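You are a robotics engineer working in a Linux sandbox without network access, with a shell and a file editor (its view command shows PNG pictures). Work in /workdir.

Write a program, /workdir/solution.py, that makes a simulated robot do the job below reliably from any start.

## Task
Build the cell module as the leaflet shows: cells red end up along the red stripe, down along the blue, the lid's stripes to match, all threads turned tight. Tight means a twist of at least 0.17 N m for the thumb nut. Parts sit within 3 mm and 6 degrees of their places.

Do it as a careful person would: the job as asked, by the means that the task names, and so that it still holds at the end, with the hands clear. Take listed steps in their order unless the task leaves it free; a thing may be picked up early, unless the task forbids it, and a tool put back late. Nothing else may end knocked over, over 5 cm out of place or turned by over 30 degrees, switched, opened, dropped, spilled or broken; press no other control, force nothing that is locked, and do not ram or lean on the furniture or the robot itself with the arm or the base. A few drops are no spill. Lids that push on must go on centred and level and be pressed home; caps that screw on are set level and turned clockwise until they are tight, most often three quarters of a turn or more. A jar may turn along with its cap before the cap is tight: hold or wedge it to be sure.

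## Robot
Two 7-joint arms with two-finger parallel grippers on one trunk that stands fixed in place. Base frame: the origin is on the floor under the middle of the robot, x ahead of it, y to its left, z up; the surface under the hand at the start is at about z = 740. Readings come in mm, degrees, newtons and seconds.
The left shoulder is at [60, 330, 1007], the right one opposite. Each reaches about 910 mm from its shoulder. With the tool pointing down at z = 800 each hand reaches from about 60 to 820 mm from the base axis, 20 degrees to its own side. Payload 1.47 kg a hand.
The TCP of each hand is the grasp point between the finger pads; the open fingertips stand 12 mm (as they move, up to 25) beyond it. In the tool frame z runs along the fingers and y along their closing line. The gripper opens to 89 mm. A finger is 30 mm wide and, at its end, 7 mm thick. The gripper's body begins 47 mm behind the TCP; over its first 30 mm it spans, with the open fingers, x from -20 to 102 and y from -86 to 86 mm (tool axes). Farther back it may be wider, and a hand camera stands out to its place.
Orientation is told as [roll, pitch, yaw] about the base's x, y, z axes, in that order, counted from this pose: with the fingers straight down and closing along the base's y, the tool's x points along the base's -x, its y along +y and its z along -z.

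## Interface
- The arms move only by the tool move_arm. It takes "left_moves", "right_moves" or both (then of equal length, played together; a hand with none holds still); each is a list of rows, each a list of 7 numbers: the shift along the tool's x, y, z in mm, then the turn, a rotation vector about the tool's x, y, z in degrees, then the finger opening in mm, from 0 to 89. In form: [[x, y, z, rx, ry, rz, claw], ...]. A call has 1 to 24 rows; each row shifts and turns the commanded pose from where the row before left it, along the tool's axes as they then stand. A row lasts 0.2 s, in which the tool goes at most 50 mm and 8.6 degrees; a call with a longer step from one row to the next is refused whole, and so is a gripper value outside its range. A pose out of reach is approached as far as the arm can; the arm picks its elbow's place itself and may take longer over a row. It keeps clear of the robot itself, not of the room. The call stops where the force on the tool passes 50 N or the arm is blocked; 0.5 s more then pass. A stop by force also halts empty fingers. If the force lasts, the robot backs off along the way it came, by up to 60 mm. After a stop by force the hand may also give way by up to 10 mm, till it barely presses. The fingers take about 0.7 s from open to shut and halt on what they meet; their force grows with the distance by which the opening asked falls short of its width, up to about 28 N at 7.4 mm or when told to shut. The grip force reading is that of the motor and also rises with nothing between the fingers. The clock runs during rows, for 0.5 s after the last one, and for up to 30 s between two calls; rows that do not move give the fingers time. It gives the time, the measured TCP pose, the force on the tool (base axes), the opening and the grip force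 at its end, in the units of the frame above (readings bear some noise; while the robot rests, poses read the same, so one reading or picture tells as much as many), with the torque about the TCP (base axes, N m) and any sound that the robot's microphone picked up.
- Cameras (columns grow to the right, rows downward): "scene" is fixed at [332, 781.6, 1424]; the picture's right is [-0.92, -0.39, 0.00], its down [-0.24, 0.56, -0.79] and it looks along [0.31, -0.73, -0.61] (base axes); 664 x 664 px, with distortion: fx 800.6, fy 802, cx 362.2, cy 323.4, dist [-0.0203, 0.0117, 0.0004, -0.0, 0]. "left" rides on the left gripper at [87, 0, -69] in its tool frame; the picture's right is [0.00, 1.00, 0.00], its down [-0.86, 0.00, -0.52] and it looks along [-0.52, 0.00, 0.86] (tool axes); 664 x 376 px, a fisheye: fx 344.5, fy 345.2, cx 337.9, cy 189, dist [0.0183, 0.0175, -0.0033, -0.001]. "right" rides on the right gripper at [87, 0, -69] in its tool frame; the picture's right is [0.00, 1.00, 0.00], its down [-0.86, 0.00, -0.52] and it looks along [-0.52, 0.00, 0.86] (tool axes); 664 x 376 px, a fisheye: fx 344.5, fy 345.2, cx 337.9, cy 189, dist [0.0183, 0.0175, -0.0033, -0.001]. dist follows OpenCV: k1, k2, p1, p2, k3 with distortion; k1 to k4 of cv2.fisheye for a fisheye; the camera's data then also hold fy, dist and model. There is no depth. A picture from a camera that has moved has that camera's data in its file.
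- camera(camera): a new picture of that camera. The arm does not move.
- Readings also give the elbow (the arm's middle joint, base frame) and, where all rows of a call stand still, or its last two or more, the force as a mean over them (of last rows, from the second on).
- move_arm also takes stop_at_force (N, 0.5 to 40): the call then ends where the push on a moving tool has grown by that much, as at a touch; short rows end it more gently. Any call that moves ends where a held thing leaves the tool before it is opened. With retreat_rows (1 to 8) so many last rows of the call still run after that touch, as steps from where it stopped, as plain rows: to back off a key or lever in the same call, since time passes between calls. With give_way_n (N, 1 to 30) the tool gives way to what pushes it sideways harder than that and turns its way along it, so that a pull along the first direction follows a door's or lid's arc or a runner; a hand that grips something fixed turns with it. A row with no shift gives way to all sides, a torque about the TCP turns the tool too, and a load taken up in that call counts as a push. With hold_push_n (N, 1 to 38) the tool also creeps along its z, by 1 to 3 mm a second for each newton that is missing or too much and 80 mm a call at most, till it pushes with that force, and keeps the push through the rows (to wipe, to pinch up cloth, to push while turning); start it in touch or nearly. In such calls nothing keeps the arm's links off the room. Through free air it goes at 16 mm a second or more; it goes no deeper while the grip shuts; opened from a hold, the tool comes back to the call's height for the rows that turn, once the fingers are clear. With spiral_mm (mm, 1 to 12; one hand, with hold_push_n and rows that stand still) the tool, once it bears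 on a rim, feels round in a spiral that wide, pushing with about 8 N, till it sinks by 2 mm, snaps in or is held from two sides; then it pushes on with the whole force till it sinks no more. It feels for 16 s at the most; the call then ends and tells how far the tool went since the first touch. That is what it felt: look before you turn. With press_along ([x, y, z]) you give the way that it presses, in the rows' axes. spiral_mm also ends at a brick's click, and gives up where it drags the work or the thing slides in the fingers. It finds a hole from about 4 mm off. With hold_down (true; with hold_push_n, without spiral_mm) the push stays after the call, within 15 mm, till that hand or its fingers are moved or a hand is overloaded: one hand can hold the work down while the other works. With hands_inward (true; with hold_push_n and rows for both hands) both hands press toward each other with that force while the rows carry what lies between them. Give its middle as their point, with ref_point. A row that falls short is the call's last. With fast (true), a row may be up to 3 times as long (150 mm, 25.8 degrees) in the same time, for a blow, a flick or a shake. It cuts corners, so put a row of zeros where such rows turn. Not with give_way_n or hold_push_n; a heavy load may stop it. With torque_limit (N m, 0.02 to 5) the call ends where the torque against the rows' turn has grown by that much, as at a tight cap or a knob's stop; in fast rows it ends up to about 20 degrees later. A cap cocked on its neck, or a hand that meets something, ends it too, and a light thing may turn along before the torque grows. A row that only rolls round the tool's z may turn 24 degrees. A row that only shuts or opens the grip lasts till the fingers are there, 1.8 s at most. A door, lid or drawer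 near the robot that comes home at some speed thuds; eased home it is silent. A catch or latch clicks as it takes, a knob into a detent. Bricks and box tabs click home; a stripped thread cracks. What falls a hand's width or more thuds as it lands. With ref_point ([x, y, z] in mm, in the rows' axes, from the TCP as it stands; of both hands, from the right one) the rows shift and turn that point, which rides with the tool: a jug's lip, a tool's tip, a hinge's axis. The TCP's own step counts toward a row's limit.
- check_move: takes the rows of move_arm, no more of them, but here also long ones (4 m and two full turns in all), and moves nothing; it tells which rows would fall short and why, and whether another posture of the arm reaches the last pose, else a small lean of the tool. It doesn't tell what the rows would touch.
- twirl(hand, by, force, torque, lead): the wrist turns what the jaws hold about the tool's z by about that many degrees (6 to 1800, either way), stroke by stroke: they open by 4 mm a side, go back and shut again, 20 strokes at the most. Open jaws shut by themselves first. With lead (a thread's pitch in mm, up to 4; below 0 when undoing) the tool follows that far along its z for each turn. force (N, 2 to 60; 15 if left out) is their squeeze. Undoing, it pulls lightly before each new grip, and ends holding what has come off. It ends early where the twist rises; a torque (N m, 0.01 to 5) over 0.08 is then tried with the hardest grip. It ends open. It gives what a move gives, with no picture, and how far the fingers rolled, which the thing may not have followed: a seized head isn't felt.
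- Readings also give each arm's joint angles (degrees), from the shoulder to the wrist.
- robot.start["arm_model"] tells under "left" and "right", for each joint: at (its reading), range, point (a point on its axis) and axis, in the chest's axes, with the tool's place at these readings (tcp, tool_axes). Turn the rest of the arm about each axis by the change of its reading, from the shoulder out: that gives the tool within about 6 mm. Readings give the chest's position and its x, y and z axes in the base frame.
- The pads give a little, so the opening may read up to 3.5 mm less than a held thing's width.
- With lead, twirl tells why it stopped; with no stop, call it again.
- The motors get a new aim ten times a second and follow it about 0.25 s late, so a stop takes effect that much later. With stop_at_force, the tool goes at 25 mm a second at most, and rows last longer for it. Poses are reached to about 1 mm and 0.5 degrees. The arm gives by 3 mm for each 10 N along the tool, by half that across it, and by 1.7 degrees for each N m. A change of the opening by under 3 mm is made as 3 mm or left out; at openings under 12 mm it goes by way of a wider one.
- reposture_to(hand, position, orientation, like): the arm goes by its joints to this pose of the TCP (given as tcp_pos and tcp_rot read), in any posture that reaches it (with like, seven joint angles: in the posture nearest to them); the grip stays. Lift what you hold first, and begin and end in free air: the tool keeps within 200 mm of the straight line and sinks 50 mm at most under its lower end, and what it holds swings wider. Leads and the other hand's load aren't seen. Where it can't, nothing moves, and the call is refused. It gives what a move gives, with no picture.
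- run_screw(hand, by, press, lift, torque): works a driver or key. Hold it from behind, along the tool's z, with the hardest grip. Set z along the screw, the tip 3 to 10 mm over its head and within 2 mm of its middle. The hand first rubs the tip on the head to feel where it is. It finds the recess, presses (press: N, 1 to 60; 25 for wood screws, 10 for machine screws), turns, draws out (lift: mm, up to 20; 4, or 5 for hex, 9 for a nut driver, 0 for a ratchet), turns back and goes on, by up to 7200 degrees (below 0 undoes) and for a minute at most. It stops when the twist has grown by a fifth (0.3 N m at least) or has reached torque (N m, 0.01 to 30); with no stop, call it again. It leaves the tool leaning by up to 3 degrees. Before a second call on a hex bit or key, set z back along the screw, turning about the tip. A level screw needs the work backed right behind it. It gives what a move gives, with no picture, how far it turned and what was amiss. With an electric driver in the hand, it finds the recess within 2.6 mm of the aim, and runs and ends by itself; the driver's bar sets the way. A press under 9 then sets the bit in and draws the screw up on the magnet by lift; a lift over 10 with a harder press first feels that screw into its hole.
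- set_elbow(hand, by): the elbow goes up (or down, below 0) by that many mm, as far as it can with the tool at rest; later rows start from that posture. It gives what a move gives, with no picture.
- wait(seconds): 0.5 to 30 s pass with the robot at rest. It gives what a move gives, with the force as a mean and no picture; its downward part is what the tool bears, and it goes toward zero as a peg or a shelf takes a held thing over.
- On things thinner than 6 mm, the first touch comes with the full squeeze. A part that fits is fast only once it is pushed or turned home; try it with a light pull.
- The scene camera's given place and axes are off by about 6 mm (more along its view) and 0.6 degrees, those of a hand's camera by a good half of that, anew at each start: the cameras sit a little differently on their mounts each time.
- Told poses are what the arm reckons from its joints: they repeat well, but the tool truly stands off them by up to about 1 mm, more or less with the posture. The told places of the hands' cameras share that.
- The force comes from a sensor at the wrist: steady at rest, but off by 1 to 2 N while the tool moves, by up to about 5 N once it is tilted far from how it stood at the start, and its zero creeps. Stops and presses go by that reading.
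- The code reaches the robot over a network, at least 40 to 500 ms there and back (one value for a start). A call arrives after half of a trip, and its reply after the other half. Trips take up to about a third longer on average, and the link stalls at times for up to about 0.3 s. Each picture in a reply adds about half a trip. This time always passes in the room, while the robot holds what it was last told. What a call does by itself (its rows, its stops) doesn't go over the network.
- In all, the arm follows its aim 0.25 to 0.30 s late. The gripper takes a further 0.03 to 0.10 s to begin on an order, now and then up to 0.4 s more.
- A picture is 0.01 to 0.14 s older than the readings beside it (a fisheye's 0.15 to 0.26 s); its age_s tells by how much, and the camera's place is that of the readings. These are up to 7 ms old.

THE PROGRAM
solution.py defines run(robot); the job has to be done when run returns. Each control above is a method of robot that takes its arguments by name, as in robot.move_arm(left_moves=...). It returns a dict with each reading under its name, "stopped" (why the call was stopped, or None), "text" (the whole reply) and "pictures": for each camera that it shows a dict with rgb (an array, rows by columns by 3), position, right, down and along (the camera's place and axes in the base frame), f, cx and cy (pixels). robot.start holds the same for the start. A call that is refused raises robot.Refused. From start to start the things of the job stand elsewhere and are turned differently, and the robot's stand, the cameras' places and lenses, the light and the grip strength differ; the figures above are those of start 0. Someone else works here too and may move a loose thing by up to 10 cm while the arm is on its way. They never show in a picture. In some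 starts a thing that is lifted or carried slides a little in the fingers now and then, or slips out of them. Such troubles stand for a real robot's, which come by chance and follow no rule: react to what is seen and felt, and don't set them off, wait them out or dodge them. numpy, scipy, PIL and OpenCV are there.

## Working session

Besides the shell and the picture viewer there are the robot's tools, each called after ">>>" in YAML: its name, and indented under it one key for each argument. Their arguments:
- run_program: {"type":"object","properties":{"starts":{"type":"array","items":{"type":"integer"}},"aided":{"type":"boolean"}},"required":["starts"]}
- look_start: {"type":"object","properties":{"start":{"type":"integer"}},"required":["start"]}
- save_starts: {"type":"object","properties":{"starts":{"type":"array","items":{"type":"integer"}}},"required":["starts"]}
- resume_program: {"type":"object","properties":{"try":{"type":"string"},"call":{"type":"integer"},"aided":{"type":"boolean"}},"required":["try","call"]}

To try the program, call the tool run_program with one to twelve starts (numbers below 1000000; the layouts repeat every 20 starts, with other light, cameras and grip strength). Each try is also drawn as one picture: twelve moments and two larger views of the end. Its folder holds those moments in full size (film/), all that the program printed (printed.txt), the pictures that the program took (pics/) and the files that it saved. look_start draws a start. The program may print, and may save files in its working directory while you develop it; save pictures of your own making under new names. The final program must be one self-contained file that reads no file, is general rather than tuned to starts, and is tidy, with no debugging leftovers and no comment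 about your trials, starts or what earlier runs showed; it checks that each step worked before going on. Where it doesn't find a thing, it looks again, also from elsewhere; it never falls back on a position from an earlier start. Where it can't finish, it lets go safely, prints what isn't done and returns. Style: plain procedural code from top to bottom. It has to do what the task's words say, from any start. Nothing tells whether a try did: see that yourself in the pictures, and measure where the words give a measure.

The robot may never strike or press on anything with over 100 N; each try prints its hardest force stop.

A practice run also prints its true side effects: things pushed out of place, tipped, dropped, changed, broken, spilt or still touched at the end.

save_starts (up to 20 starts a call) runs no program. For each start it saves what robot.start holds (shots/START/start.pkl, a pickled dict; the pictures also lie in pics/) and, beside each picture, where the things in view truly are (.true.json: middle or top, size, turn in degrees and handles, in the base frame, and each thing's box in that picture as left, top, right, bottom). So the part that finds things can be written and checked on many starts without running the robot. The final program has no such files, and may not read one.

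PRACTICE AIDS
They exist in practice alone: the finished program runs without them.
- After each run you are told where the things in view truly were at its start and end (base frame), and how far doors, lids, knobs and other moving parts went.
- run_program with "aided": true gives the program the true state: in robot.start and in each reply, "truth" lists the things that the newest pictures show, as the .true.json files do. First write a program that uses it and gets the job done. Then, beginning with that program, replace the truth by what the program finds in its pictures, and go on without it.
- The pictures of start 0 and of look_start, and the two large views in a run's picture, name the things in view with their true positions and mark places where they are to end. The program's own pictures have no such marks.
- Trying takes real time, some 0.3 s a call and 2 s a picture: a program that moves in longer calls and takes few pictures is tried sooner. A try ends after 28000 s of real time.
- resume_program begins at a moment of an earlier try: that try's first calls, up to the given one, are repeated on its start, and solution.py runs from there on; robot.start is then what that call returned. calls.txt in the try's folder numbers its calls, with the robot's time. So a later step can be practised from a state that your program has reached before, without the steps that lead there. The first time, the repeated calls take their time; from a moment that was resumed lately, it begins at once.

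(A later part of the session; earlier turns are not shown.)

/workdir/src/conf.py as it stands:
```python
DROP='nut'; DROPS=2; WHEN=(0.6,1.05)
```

>>> run_program:
  starts: [176,177,178,179,180,181]
  aided: true

```text
start 176: the program ran to its end; ended at 503 s after 226 calls; force stops 0; side effects: none; picture: runs/023_start176/film.png
truly, at the start (base frame, mm): battery cell middle [416.0, 234.0, 772.0], turned 24.0 degrees; battery cell middle [514.0, 235.0, 778.0], turned -90.0 degrees; battery cell middle [514.0, 195.0, 778.0], turned -90.0 degrees; battery cell middle [408.0, 163.0, 772.0], turned 31.0 degrees; battery cell middle [566.0, 275.0, 778.0], turned -90.0 degrees; battery cell middle [664.0, 175.0, 772.0], turned -80.0 degrees; battery cell middle [566.0, 195.0, 778.0], turned -90.0 degrees; battery cell middle [692.0, -62.0, 772.0], turned 158.0 degrees; protection board middle [397.0, -102.0, 766.0], turned -118.0 degrees; contact lid middle [607.0, -285.0, 752.0], turned -109.0 degrees; thumb nut middle [407.0, 31.0, 746.0], turned -69.0 degrees; thumb nut middle [486.0, -314.0, 746.0], turned 29.0 degrees; board rest middle [397.0, -102.0, 748.0], turned -118.0 degrees; cell frame middle [550.0, -20.0, 788.0], turned -90.0 degrees; cell block middle [540.0, 215.0, 751.0], turned -90.0 degrees
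truly, at the end (base frame, mm): battery cell middle [416.0, 234.0, 772.0], turned 24.0 degrees; battery cell middle [514.0, 235.0, 778.0], turned -90.0 degrees; battery cell middle [514.0, 195.0, 778.0], turned -90.0 degrees; battery cell middle [408.0, 163.0, 772.0], turned 31.0 degrees; battery cell middle [566.0, 275.0, 778.0], turned -90.0 degrees; battery cell middle [664.0, 175.0, 772.0], turned -80.0 degrees; battery cell middle [566.0, 195.0, 778.0], turned -90.0 degrees; battery cell middle [692.0, -62.0, 772.0], turned 158.0 degrees; protection board middle [397.0, -102.0, 766.0], turned -118.0 degrees; contact lid middle [550.0, -20.0, 824.0], turned -90.0 degrees; thumb nut middle [550.0, 41.0, 830.0], turned -70.0 degrees; thumb nut middle [550.0, -81.0, 830.0], turned -40.0 degrees; cell block middle [540.0, 215.0, 751.0], turned -90.0 degrees; scrap tray middle [490.0, -750.0, 754.0], turned -90.0 degrees
setback: dropped by the harness
setback: dropped by the harness
the cell module is built
built 12 cpu 11

start 177: the program ran to its end; ended at 288 s after 151 calls; force stops 0; side effects: none; picture: runs/023_start177/film.png
truly, at the start (base frame, mm): battery cell middle [457.0, 328.0, 772.0], turned -18.0 degrees; battery cell middle [706.0, 317.0, 778.0], turned -95.0 degrees; battery cell middle [702.0, 277.0, 778.0], turned -95.0 degrees; battery cell middle [482.0, 37.0, 772.0], turned 152.0 degrees; battery cell middle [761.0, 352.0, 778.0], turned -95.0 degrees; battery cell middle [758.0, 312.0, 778.0], turned -95.0 degrees; battery cell middle [754.0, 273.0, 778.0], turned -95.0 degrees; battery cell middle [816.0, 114.0, 772.0], turned -115.0 degrees; protection board middle [569.0, -188.0, 766.0], turned -98.0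 degrees; contact lid middle [712.0, -216.0, 752.0], turned -81.0 degrees; thumb nut middle [806.0, -213.0, 746.0], turned 40.0 degrees; thumb nut middle [437.0, -186.0, 746.0], turned -155.0 degrees; board rest middle [569.0, -188.0, 748.0], turned -98.0 degrees; cell frame middle [650.0, 30.0, 788.0], turned -90.0 degrees; cell block middle [730.0, 295.0, 751.0], turned -95.0 degrees
truly, at the end (base frame, mm): battery cell middle [457.0, 328.0, 772.0], turned -18.0 degrees; battery cell middle [706.0, 317.0, 778.0], turned -95.0 degrees; battery cell middle [702.0, 277.0, 778.0], turned -95.0 degrees; battery cell middle [482.0, 37.0, 772.0], turned 152.0 degrees; battery cell middle [761.0, 352.0, 778.0], turned -95.0 degrees; battery cell middle [758.0, 312.0, 778.0], turned -95.0 degrees; battery cell middle [754.0, 273.0, 778.0], turned -95.0 degrees; battery cell middle [816.0, 114.0, 772.0], turned -115.0 degrees; protection board middle [569.0, -188.0, 766.0], turned -98.0 degrees; contact lid middle [650.0, 31.0, 824.0], turned -90.0 degrees; thumb nut middle [649.0, 92.0, 830.0], turned 39.0 degrees; thumb nut middle [650.0, -30.0, 830.0], turned -158.0 degrees; board rest middle [569.0, -188.0, 748.0], turned -98.0 degrees; scrap tray middle [590.0, -700.0, 754.0], turned -90.0 degrees
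setback: dropped by the harness
setback: dropped by the harness
the cell module is built
built 12 cpu 7

start 178: the program ran to its end; ended at 524 s after 291 calls; force stops 0; side effects: none; picture: runs/023_start178/film.png
truly, at the start (base frame, mm): battery cell middle [464.0, 204.0, 772.0], turned 13.0 degrees; battery cell middle [510.0, 168.0, 778.0], turned -69.0 degrees; battery cell middle [525.0, 131.0, 778.0], turned -69.0 degrees; battery cell middle [373.0, -180.0, 772.0], turned 16.0 degrees; battery cell middle [544.0, 224.0, 778.0], turned -69.0 degrees; battery cell middle [702.0, 185.0, 772.0], turned 29.0 degrees; battery cell middle [573.0, 150.0, 778.0], turned -69.0 degrees; battery cell middle [697.0, 33.0, 772.0], turned 44.0 degrees; protection board middle [461.0, -224.0, 766.0], turned -71.0 degrees; contact lid middle [652.0, -284.0, 752.0], turned -85.0 degrees; thumb nut middle [492.0, -464.0, 746.0], turned -62.0 degrees; thumb nut middle [301.0, -302.0, 746.0], turned -24.0 degrees; board rest middle [461.0, -224.0, 748.0], turned -71.0 degrees; cell frame middle [550.0, -70.0, 788.0], turned -90.0 degrees; cell block middle [542.0, 159.0, 751.0], turned -69.0 degrees
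truly, at the end (base frame, mm): battery cell middle [464.0, 204.0, 772.0], turned 13.0 degrees; battery cell middle [510.0, 168.0, 778.0], turned -69.0 degrees; battery cell middle [525.0, 131.0, 778.0], turned -69.0 degrees; battery cell middle [373.0, -180.0, 772.0], turned 16.0 degrees; battery cell middle [544.0, 224.0, 778.0], turned -69.0 degrees; battery cell middle [702.0, 185.0, 772.0], turned 29.0 degrees; battery cell middle [573.0, 150.0, 778.0], turned -69.0 degrees; battery cell middle [697.0, 33.0, 772.0], turned 44.0 degrees; protection board middle [461.0, -224.0, 766.0], turned -71.0 degrees; contact lid middle [551.0, -71.0, 824.0], turned -90.0 degrees; thumb nut middle [551.0, -131.0, 830.0], turned -14.0 degrees; thumb nut middle [550.0, -9.0, 830.0], turned -169.0 degrees; board rest middle [461.0, -224.0, 748.0], turned -71.0 degrees; cell block middle [542.0, 159.0, 751.0], turned -69.0 degrees
setback: dropped by the harness
setback: dropped by the harness
setback: the nut does not stand between the fingers as it should
the cell module is built
built 12 cpu 12

start 179: the program ran to its end; ended at 394 s after 181 calls; force stops 0; side effects: none; picture: runs/023_start179/film.png
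truly, at the start (base frame, mm): battery cell middle [403.0, 391.0, 772.0], turned 87.0 degrees; battery cell middle [514.0, 235.0, 778.0], turned -90.0 degrees; battery cell middle [514.0, 195.0, 778.0], turned -90.0 degrees; battery cell middle [436.0, 30.0, 772.0], turned -116.0 degrees; battery cell middle [566.0, 275.0, 778.0], turned -90.0 degrees; battery cell middle [684.0, 141.0, 772.0], turned -140.0 degrees; battery cell middle [566.0, 195.0, 778.0], turned -90.0 degrees; battery cell middle [662.0, -56.0, 772.0], turned 82.0 degrees; protection board middle [385.0, -115.0, 766.0], turned -65.0 degrees; contact lid middle [623.0, -247.0, 752.0], turned -104.0 degrees; thumb nut middle [705.0, -373.0, 746.0], turned 115.0 degrees; thumb nut middle [671.0, -107.0, 746.0], turned 100.0 degrees; cell block middle [540.0, 215.0, 751.0], turned -90.0 degrees; board rest middle [385.0, -115.0, 748.0], turned -65.0 degrees; cell frame middle [550.0, -20.0, 788.0], turned -90.0 degrees
truly, at the end (base frame, mm): battery cell middle [403.0, 391.0, 772.0], turned 87.0 degrees; battery cell middle [514.0, 235.0, 778.0], turned -90.0 degrees; battery cell middle [514.0, 195.0, 778.0], turned -90.0 degrees; battery cell middle [436.0, 30.0, 772.0], turned -116.0 degrees; battery cell middle [566.0, 275.0, 778.0], turned -90.0 degrees; battery cell middle [684.0, 141.0, 772.0], turned -140.0 degrees; battery cell middle [566.0, 195.0, 778.0], turned -90.0 degrees; battery cell middle [662.0, -56.0, 772.0], turned 82.0 degrees; protection board middle [385.0, -115.0, 766.0], turned -65.0 degrees; contact lid middle [551.0, -20.0, 824.0], turned -90.0 degrees; thumb nut middle [550.0, 41.0, 830.0], turned 134.0 degrees; thumb nut middle [551.0, -81.0, 830.0], turned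 152.0 degrees; cell block middle [540.0, 215.0, 751.0], turned -90.0 degrees; scrap tray middle [490.0, -750.0, 754.0], turned -90.0 degrees; board rest middle [385.0, -115.0, 748.0], turned -65.0 degrees
setback: the nut does not stand between the fingers as it should
setback: dropped by the harness
setback: dropped by the harness
the cell module is built
built 12 cpu 7

start 180: the program ran to its end; ended at 356 s after 189 calls; force stops 0; side effects: none; picture: runs/023_start180/film.png
truly, at the start (base frame, mm): battery cell middle [707.0, 429.0, 772.0], turned 72.0 degrees; battery cell middle [498.0, 330.0, 778.0], turned -72.0 degrees; battery cell middle [510.0, 292.0, 778.0], turned -72.0 degrees; battery cell middle [504.0, 15.0, 772.0], turned 2.0 degrees; battery cell middle [535.0, 384.0, 778.0], turned -72.0 degrees; battery cell middle [838.0, 261.0, 772.0], turned 108.0 degrees; battery cell middle [560.0, 308.0, 778.0], turned -72.0 degrees; battery cell middle [706.0, -40.0, 772.0], turned -164.0 degrees; protection board middle [551.0, -125.0, 766.0], turned -64.0 degrees; contact lid middle [704.0, -183.0, 752.0], turned 83.0 degrees; thumb nut middle [404.0, -164.0, 746.0], turned -31.0 degrees; thumb nut middle [553.0, 112.0, 746.0], turned -117.0 degrees; board rest middle [551.0, -125.0, 748.0], turned -64.0 degrees; cell block middle [529.0, 319.0, 751.0], turned -72.0 degrees; cell frame middle [650.0, 80.0, 788.0], turned -90.0 degrees
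truly, at the end (base frame, mm): battery cell middle [707.0, 429.0, 772.0], turned 72.0 degrees; battery cell middle [498.0, 330.0, 778.0], turned -72.0 degrees; battery cell middle [510.0, 292.0, 778.0], turned -72.0 degrees; battery cell middle [504.0, 15.0, 772.0], turned 2.0 degrees; battery cell middle [535.0, 384.0, 778.0], turned -72.0 degrees; battery cell middle [838.0, 261.0, 772.0], turned 108.0 degrees; battery cell middle [560.0, 308.0, 778.0], turned -72.0 degrees; battery cell middle [706.0, -40.0, 772.0], turned -164.0 degrees; protection board middle [554.0, -136.0, 766.0], turned -70.0 degrees; contact lid middle [650.0, 81.0, 824.0], turned -90.0 degrees; thumb nut middle [560.0, -93.0, 748.0], turned 50.0 degrees; thumb nut middle [651.0, 19.0, 830.0], turned -109.0 degrees; cell block middle [529.0, 319.0, 751.0], turned -72.0 degrees; scrap tray middle [590.0, -650.0, 754.0], turned -90.0 degrees
setback: dropped by the harness
setback: the fingers did not close on the nut
setback: the fingers did not close on the nut
setback: dropped by the harness
setback: no nut was found that a hand can take
setback: no nut was found that a hand can take
not done: nut
built 11 cpu 13

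start 181: the program ran to its end; ended at 636 s after 344 calls; force stops 0; side effects: none; picture: runs/023_start181/film.png
truly, at the start (base frame, mm): battery cell middle [576.0, 260.0, 772.0], turned 61.0 degrees; battery cell middle [679.0, 283.0, 778.0], turned -97.0 degrees; battery cell middle [674.0, 244.0, 778.0], turned -97.0 degrees; battery cell middle [669.0, 204.0, 778.0], turned -97.0 degrees; battery cell middle [735.0, 317.0, 778.0], turned -97.0 degrees; battery cell middle [793.0, 201.0, 772.0], turned 23.0 degrees; battery cell middle [725.0, 238.0, 778.0], turned -97.0 degrees; battery cell middle [672.0, 129.0, 772.0], turned 77.0 degrees; protection board middle [552.0, -181.0, 766.0], turned -94.0 degrees; contact lid middle [735.0, -337.0, 752.0], turned 24.0 degrees; thumb nut middle [665.0, -200.0, 746.0], turned 81.0 degrees; thumb nut middle [760.0, -212.0, 746.0], turned -143.0 degrees; board rest middle [552.0, -181.0, 748.0], turned -94.0 degrees; cell frame middle [700.0, -20.0, 788.0], turned -90.0 degrees
truly, at the end (base frame, mm): battery cell middle [576.0, 260.0, 772.0], turned 61.0 degrees; battery cell middle [679.0, 283.0, 778.0], turned -97.0 degrees; battery cell middle [674.0, 244.0, 778.0], turned -97.0 degrees; battery cell middle [669.0, 204.0, 778.0], turned -97.0 degrees; battery cell middle [735.0, 317.0, 778.0], turned -97.0 degrees; battery cell middle [793.0, 201.0, 772.0], turned 23.0 degrees; battery cell middle [725.0, 238.0, 778.0], turned -97.0 degrees; battery cell middle [672.0, 129.0, 772.0], turned 77.0 degrees; protection board middle [552.0, -181.0, 766.0], turned -94.0 degrees; contact lid middle [701.0, -19.0, 824.0], turned -90.0 degrees; thumb nut middle [681.0, -94.0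, 755.0], turned -28.0 degrees; thumb nut middle [701.0, 42.0, 830.0], turned -161.0 degrees; board rest middle [552.0, -181.0, 748.0], turned -94.0 degrees
setback: dropped by the harness
setback: dropped by the harness
setback: the nut does not stand between the fingers as it should
setback: no nut was found that a hand can take
setback: no nut was found that a hand can take
not done: nut
built 11 cpu 15
```

```bash
cd /workdir && for r in 179 178 181 180; do echo == $r; grep -v "    move\|    repo\|look p\|MOUNT\|strays\|SEARCH\|RECOVER\|KNOWN\|inspected\|shows\|lid" runs/023_start$r/log.txt | cut -c1-150 | head -44; done
```

```text
== 179
  118 #47   LETGO short 1.8
  123 #51 TAKE nut  right [ 704.8 -375.   740. ] tilt 0 cost 14 (24, 40, 32)
  127 #53   measure p17 nut [ 704.7 -373.4  740.    -0.     0.     0. ] [43] err [-0.3 -0.4  0.5] tilt 0
  133 #56   measure p18 nut [ 704.7 -373.4  739.9    0.     0.    -0. ] [43, 3] err [53.7  9.6  0.4] tilt 0
  133 #56 PRINT setback: the nut does not stand between the fingers as it should
  144 #61 INSPECT nut [ 651.2 -384.   740. ]
  169 #73   measure p25 nut [ 650.3 -383.4  739.9    0.    -0.     0. ] [45, 56, 43, 44, 56, 43] err [-0.7 -0.4  0.4] tilt 0
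  169 #73   STANDS True
  169 #73 TAKE nut  right [ 650.  -383.2  740. ] tilt 0 cost 11 (24, 40, 32)
  178 #76   measure p26 nut [ 650.5 -383.4  740.    -0.     0.    -0. ] [45] err [-0.5 -0.4  0.5] tilt 0
  183 #79   measure p27 nut [ 650.8 -384.   742.1   -0.     0.     0. ] [43, 37] err [-0.2 -1.   2.6] tilt 0
  198 #86 PRINT setback: dropped by the harness
  210 #93 INSPECT nut [549.8  40.9 897.4]
  240 #106   LOCATE p35 6 nut [549.1 -25.1 827.6] tilt 82 yaw -4 score 0.46 err [-43.9 106.9  81.6] tilt 0 0.3s
  240 #106 TAKE nut  right [ 672.5 -106.5  740. ] tilt 0 cost 16 (24, 40, 32)
  249 #109   measure p36 nut [ 670.7 -107.1  740.    -0.    -0.    -0. ] [43] err [-0.3 -0.1  0.5] tilt 0
  255 #112   measure p37 nut [ 671.2 -107.5  741.7   -0.     0.     0. ] [44, 37] err [ 0.2 -0.5  2.2] tilt 0
  268 #119 PRINT setback: dropped by the harness
  280 #126 INSPECT nut [695.8   3.8 740. ]
  309 #139   measure p45 nut [693.7   3.7 740.    0.   -0.    0. ] [43, 51, 46, 49, 49, 39] err [-0.3 -0.3  0.5] tilt 0
  309 #139   STANDS True
  309 #139 TAKE nut  right [ 594.2 -134.1  740. ] tilt 0 cost 22 (24, 40, 32)
  319 #142   measure p46 nut [ 593.1 -131.9  740.     0.    -0.     0. ] [41] err [0.1 0.1 0.5] tilt 0
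  325 #145   measure p47 nut [ 593.1 -132.4  741.4   -0.    -0.    -0. ] [42, 39] err [ 0.1 -0.4  1.9] tilt 0
  335 #151   measure p48 nut [549.1  41.3 870.6   0.2   0.2  -0. ] [28] err [0.2 0.3 1.1] tilt 1
  345 #156   LETGO short 1.5
  350 #160 TAKE nut  right [693.5   3.5 740. ] tilt 10 cost 22 (24, 40, 32)
  356 #162   measure p50 nut [693.7   3.7 740.   -0.    0.    0. ] [44] err [-0.3 -0.3  0.5] tilt 0
  362 #165   measure p51 nut [693.6   4.1 740.8  -0.    0.    0. ] [45, 39] err [-0.4  0.1  1.3] tilt 0
  372 #171   measure p52 nut [549.8 -80.6 870.3  -0.4  -0.    0.1] [28] err [-0.2  0.4  1.8] tilt 1
  382 #176   LETGO short 1.1
  394 #181 PRINT the cell module is built
== 178
  101 #48   LETGO short 1.7
  105 #52 TAKE nut  right [ 300.5 -303.   740. ] tilt 0 cost 11 (24, 40, 32)
  112 #55   measure p17 nut [ 301.4 -302.5  740.     0.     0.     0. ] [42] err [ 0.4 -0.5  0.5] tilt 0
  116 #58   measure p18 nut [ 301.2 -302.8  741.    -0.     0.     0. ] [43, 38] err [ 0.2 -0.8  1.5] tilt 0
  127 #65 PRINT setback: dropped by the harness
  138 #72 INSPECT nut [ 551.  -131.8  897.2]
  161 #85   LOCATE p26 6 nut [548.6 -69.7 815.3] tilt 108 yaw 3 score 0.46 err [ 56.6 394.3  69.3] tilt 0 0.3s
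  229 #128 TAKE nut  right [ 493.1 -464.7  740. ] tilt 0 cost 11 (24, 40, 32)
  234 #130   measure p45 nut [ 491.9 -464.5  740.    -0.     0.    -0. ] [43] err [-0.1 -0.5  0.5] tilt 0
  238 #133   measure p46 nut [ 492.1 -464.8  740.8   -0.    -0.    -0. ] [43, 42] err [ 0.1 -0.8  1.3] tilt 0
  249 #140 PRINT setback: dropped by the harness
  254 #145 INSPECT nut [ 530. -237.  740.]
  274 #157   measure p53 nut [ 531.4 -236.3  739.6   -0.    -0.     0. ] [46, 51, 43, 47, 53, 43] err [ 0.4 -0.3  0.1] tilt 0
  274 #157   STANDS True
  274 #157 TAKE nut  right [ 531.4 -235.1  740. ] tilt 0 cost 13 (24, 40, 32)
  284 #160   measure p54 nut [ 531.1 -236.3  740.     0.    -0.    -0. ] [42] err [ 0.1 -0.3  0.5] tilt 0
  288 #163   measure p55 nut [ 530.9 -236.6  741.1   -0.     0.    -0. ] [41, 35] err [-0.1 -0.6  1.6] tilt 0
  295 #169   measure p56 nut [ 550.4 -132.3  870.8    0.     0.4   29.4] [27] err [-0.6 -0.3  1.3] tilt 1
  303 #174   LETGO short 1.0
  307 #178 TAKE nut  right [ 542. -576.  740.] tilt 0 cost 14 (24, 40, 32)
  311 #180   measure p58 nut [ 541.2 -577.4  740.     0.    -0.     0. ] [19] err [  3.2 -10.4  -5.5] tilt 90
  315 #183   measure p59 nut [ 542.6 -577.2  740.2    0.     0.     0. ] [13, 14] err [  4.6 -10.2  -5.3] tilt 90
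  315 #183 PRINT setback: the nut does not stand between the fingers as it should
  320 #187 INSPECT nut [ 538.1 -569.   755. ]
  340 #199   measure p66 nut [ 534.5 -568.7  740.    -0.     0.    -0. ] [23, 18, 12, 35, 21, 18] err [-3.5 -1.7 -5.5] tilt 90
  340 #199   STANDS False
  340 #199   LOCATE p66 6 nut [ 537.8 -568.   752.6] tilt 88 yaw 10 score 0.81 err [-0.2 -1.   0.6] tilt 90 0.4s
  340 #199   plan aside nut [ 544.2 -566.8  752.8] cost 63 1.8s
  340 #199 TAKE nut ASKEW right [ 544.2 -566.8  752.8] tilt 4 cost 63 (24, 36, 36)
  359 #208 PUT [366.3  -1.7 752. ] part tilt 90
  369 #212   LETGO short -1.9
  375 #217 INSPECT nut [359.   0. 740.]
  394 #229   measure p73 nut [356.5  -0.5 740.2  -0.   -0.   -0. ] [16, 18, 20, 20, 17, 15] err [-4.5  0.5 -5.3] tilt 90
  394 #229   STANDS False
  394 #229   LOCATE p73 6 nut [360.   -0.8 752.3] tilt 88 yaw -14 score 0.92 err [-1.   0.2  0.3] tilt 90 0.4s
  408 #232   plan aside nut [366.3  -2.4 752.6] cost 39 1.4s
  408 #232 TAKE nut ASKEW right [366.3  -2.4 752.6] tilt 57 cost 39 (24, 36, 36)
  427 #241 PUT [340. 140. 740.] part tilt 0
  440 #246   LETGO short 2.0
  465 #255 INSPECT nut [340.2 139.5 740. ]
  484 #267   measure p80 nut [339.9 139.7 739.2  -0.    0.   -0. ] [43, 48, 40, 40, 44, 45] err [-0.1 -1.3 -0.3] tilt 0
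  484 #267   STANDS True
  484 #267 TAKE nut  left [339.2 140.2 740. ] tilt 0 cost 11 (24, 40, 32)
  491 #270   measure p81 nut [340.3 139.1 740.   -0.   -0.    0. ] [44] err [ 0.3 -1.9  0.5] tilt 0
== 181
  114 #48   LETGO short 1.4
  119 #52 TAKE nut  right [ 665.4 -198.7  740. ] tilt 10 cost 18 (24, 40, 32)
  122 #54   measure p17 nut [ 667.  -198.6  740.    -0.     0.     0. ] [51] err [2.  1.4 0.5] tilt 0
  127 #57   measure p18 nut [ 667.4 -198.7  741.2   -0.     0.     0. ] [48, 30] err [2.4 1.3 1.7] tilt 0
  138 #63 PRINT setback: dropped by the harness
  145 #68 INSPECT nut [ 682.3 -100.4  755. ]
  167 #80   LOCATE p25 6 nut [682.4 -92.8 754.2] tilt 170 yaw 124 score 0.59 err [ 1.4  1.2 -0.8] tilt 171 0.3s
  170 #82 INSPECT nut [698.2  41.  899. ]
  196 #95   LOCATE p32 6 nut [703.9 -17.7 815.8] tilt 79 yaw -3 score 0.48 err [22.9 76.3 60.8] tilt 171 0.3s
  196 #95 TAKE nut  right [ 761.4 -211.3  740. ] tilt 10 cost 18 (24, 40, 32)
  201 #97   measure p33 nut [ 760.4 -210.9  740.    -0.     0.    -0. ] [38] err [0.4 1.1 0.5] tilt 0
  206 #100   measure p34 nut [ 761.2 -211.3  740.5   -0.     0.    -0. ] [29, 37] err [1.2 0.7 1. ] tilt 0
  218 #107 PRINT setback: dropped by the harness
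  225 #112 INSPECT nut [ 682.4 -100.6  755. ]
  246 #124   measure p41 nut [ 743.5 -135.2  740.2    0.    -0.     0. ] [48, 46, 49, 5, 43, 40] err [1.5 0.8 0.7] tilt 0
  246 #124   STANDS True
  246 #124   LOCATE p41 6 nut [682.  -93.4 753.8] tilt 168 yaw -165 score 0.58 err [ 1.   0.6 -1.2] tilt 171 0.3s
  250 #126 INSPECT nut [699.7  40.5 898.8]
  276 #139   LOCATE p48 6 nut [703.7 -17.5 815.8] tilt 102 yaw 177 score 0.48 err [22.7 76.5 60.8] tilt 171 0.4s
  276 #139 TAKE nut  right [ 743.  -136.5  740. ] tilt 15 cost 27 (24, 40, 32)
  280 #141   measure p49 nut [ 743.3 -135.4  740.    -0.     0.    -0. ] [47] err [1.3 0.6 0.5] tilt 0
  285 #144   measure p50 nut [ 743.8 -135.2  741.2   -0.     0.    -0. ] [43, 26] err [1.8 0.8 1.7] tilt 0
  285 #144 PRINT setback: the nut does not stand between the fingers as it should
  294 #148 INSPECT nut [681.6 -92.7 755. ]
  316 #160   LOCATE p57 6 nut [682.4 -93.3 753.2] tilt 6 yaw -8 score 0.58 err [ 1.4  0.7 -1.8] tilt 171 0.4s
  320 #162 INSPECT nut [ 743.  -136.5  740. ]
  345 #175   measure p64 nut [ 743.6 -135.4  739.9    0.     0.     0. ] [42, 50, 44, 49, 49, 45] err [1.6 0.6 0.4] tilt 0
  345 #175   STANDS True
  345 #175   LOCATE p64 6 nut [682.7 -92.5 756.3] tilt 22 yaw -53 score 0.60 err [1.7 1.5 1.3] tilt 171 0.4s
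  345 #175 TAKE nut  right [ 743.4 -135.1  740. ] tilt 15 cost 28 (24, 40, 32)
  355 #178   measure p65 nut [ 743.9 -135.5  740.     0.     0.     0. ] [43] err [1.9 0.5 0.5] tilt 0
  360 #181   measure p66 nut [ 743.5 -136.1  741.1    0.     0.    -0. ] [44, 38] err [ 1.5 -0.1  1.6] tilt 0
  369 #187   measure p67 nut [701.   42.1 869.4   0.1  -0.2 -29.9] [35] err [0.  0.1 0.9] tilt 0
  378 #192   LETGO short 1.6
  386 #198 INSPECT nut [682.5 -93.1 755. ]
  408 #210   LOCATE p75 6 nut [682.6 -93.1 754. ] tilt 8 yaw -42 score 0.60 err [ 1.6  0.9 -1. ] tilt 171 0.4s
  503 #267 PRINT setback: no nut was found that a hand can take
  529 #284 INSPECT nut [681.1 -96.8 755. ]
  558 #298   LOCATE p113 6 nut [682.4 -93.  754.2] tilt 11 yaw -51 score 0.60 err [ 1.4  1.  -0.8] tilt 171 0.5s
  628 #341 PRINT setback: no nut was found that a hand can take
  636 #344 PRINT not done: nut
== 180
  100 #47   LETGO short 1.6
  105 #51 TAKE nut  right [ 403.2 -164.2  740. ] tilt 0 cost 15 (24, 40, 32)
  111 #53   measure p17 nut [ 402.4 -164.2  740.     0.     0.     0. ] [48] err [-1.6 -0.2  0.5] tilt 0
  115 #56   measure p18 nut [ 401.  -164.2  739.9   -0.     0.    -0. ] [16, 43] err [-3.  -0.2  0.4] tilt 0
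  126 #63 PRINT setback: dropped by the harness
  131 #68 INSPECT nut [535.2 -65.2 740. ]
  151 #80   measure p25 nut [532.7 -65.3 738.4   0.   -0.    0. ] [39, 37, 49, 42, 38, 43] err [-2.3  0.7 -1.1] tilt 0
  151 #80   STANDS False
  151 #80   LOCATE p25 6 nut [532.9 -65.6 746.2] tilt 176 yaw -80 score 0.86 err [-2.1  0.4  0.2] tilt 0 0.3s
  151 #80   plan aside nut [532.8 -65.2 752.7] cost 104 1.8s
  151 #80 TAKE nut ASKEW right [532.8 -65.2 752.7] tilt 29 cost 104 (24, 36, 36)
  166 #86 PRINT setback: the fingers did not close on the nut
  184 #94 INSPECT nut [542.8 -79.5 740. ]
  204 #106   measure p32 nut [541.9 -80.  738.4   0.    0.    0. ] [16, 44, 48, 37, 30, 44] err [-2.1  0.  -1.1] tilt 0
  204 #106   STANDS False
  204 #106   LOCATE p32 6 nut [542.  -80.2 746.2] tilt 175 yaw -83 score 0.81 err [-2.  -0.2  0.2] tilt 0 0.3s
  204 #106   plan aside nut [542.  -79.6 752.7] cost 169 0.8s
  204 #106 TAKE nut ASKEW right [542.  -79.6 752.7] tilt 29 cost 169 (24, 36, 36)
  219 #113 PRINT setback: the fingers did not close on the nut
  230 #118 INSPECT nut [557.8 -92.6 740. ]
  249 #130   measure p39 nut [558.1 -91.3 739.8  -0.   -0.    0. ] [22, 24, 35, 26, 36, 38] err [-1.9  1.7 -1.7] tilt 12
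  249 #130   STANDS False
  249 #130   LOCATE p39 6 nut [558.9 -91.2 749.6] tilt 90 yaw 70 score 0.83 err [-1.1  1.8  1.6] tilt 12 0.4s
  249 #130   plan aside nut [561.1 -85.1 749.6] cost inf 0.3s
  249 #130 TAKE nut  right [554.  112.5 740. ] tilt 0 cost 17 (24, 40, 32)
  252 #132   measure p40 nut [550.2 113.9 740.   -0.   -0.    0. ] [43] err [-2.8  1.9  0.5] tilt 0
  257 #135   measure p41 nut [549.9 114.  740.7  -0.   -0.    0. ] [43, 41] err [-3.1  2.   1.2] tilt 0
  268 #142 PRINT setback: dropped by the harness
  279 #148 INSPECT nut [554.8 110.6 740. ]
  308 #162   measure p48 nut [554.6 111.2 738.6   0.   -0.    0. ] [45, 48, 40, 40, 46, 47] err [ 0.6  1.2 -0.9] tilt 0
  308 #162   STANDS True
  308 #162   plan aside nut [561.1 -85.1 749.6] cost inf 0.3s
  308 #162 TAKE nut  left [554.  112.3 740. ] tilt 0 cost 15 (24, 40, 32)
  318 #165   measure p49 nut [553.9 111.  740.    0.   -0.    0. ] [44] err [-0.1  1.   0.5] tilt 0
  322 #168   measure p50 nut [554.3 111.2 739.4   0.    0.    0. ] [44, 42] err [ 0.3  1.2 -0.1] tilt 0
  330 #174   measure p51 nut [651.1  20.5 869.3  -0.   -0.2  -0.2] [26] err [ 0.1  0.5 -0.2] tilt 0
  338 #179   LETGO short 0.7
  342 #183   plan aside nut [561.1 -85.1 749.6] cost inf 0.3s
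  342 #183 PRINT setback: no nut was found that a hand can take
  345 #185   plan aside nut [561.1 -85.1 749.6] cost inf 0.4s
  345 #185 PRINT setback: no nut was found that a hand can take
  356 #189 PRINT not done: nut
```

```bash
cd /workdir; ls; wc -l src/*; cat build.sh mk.sh lg.sh
```

```text
a1.py
a2.py
a3.py
a4.py
a5.py
a6.py
a7.py
b1.py
b2.py
b3.py
build.sh
c1.py
c2.py
c3.py
c4.py
c5.py
c6.py
cams3.pkl
cases.pkl
cs.py
cs2.py
dv.py
ef.py
exlib.py
g1.py
g2.py
g3.py
g4.py
lg.sh
mk.sh
mont.py
pics
runs
shots
solution.py
src
src_v1
start0
t1.py
t2.py
t3.py
t4.py
t5.py
t6.py
t7.py
v
vt.py
x3.pkl
    1 src/conf.py
   61 src/dev.py
   31 src/drop.py
   27 src/flip.py
    5 src/offs.py
   85 src/p1.py
  391 src/p2.py
  130 src/p3.py
  256 src/p4.py
  152 src/p5.py
  462 src/p6.py
 1601 total
#!/bin/bash
cd /workdir; cat src/p[1-6].py > solution.py; for f in "$@"; do cat src/$f.py >> solution.py; done; python3 -c "exec(open('/workdir/solution.py').read().replace(\"open('log.txt','w')\",'None'))" && wc -l solution.py
#!/bin/bash
# mk.sh kind drops lo hi
cd /workdir; echo "DROP='$1'; DROPS=$2; WHEN=($3,$4)" > src/conf.py; ./build.sh dev conf drop
#!/bin/bash
for r in "$@"; do echo "== $r"; grep -v "    move\|    repo\|shows\|measure\|look p\|  twir\|MOUNT" $r/log.txt | cut -c1-170; done
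```

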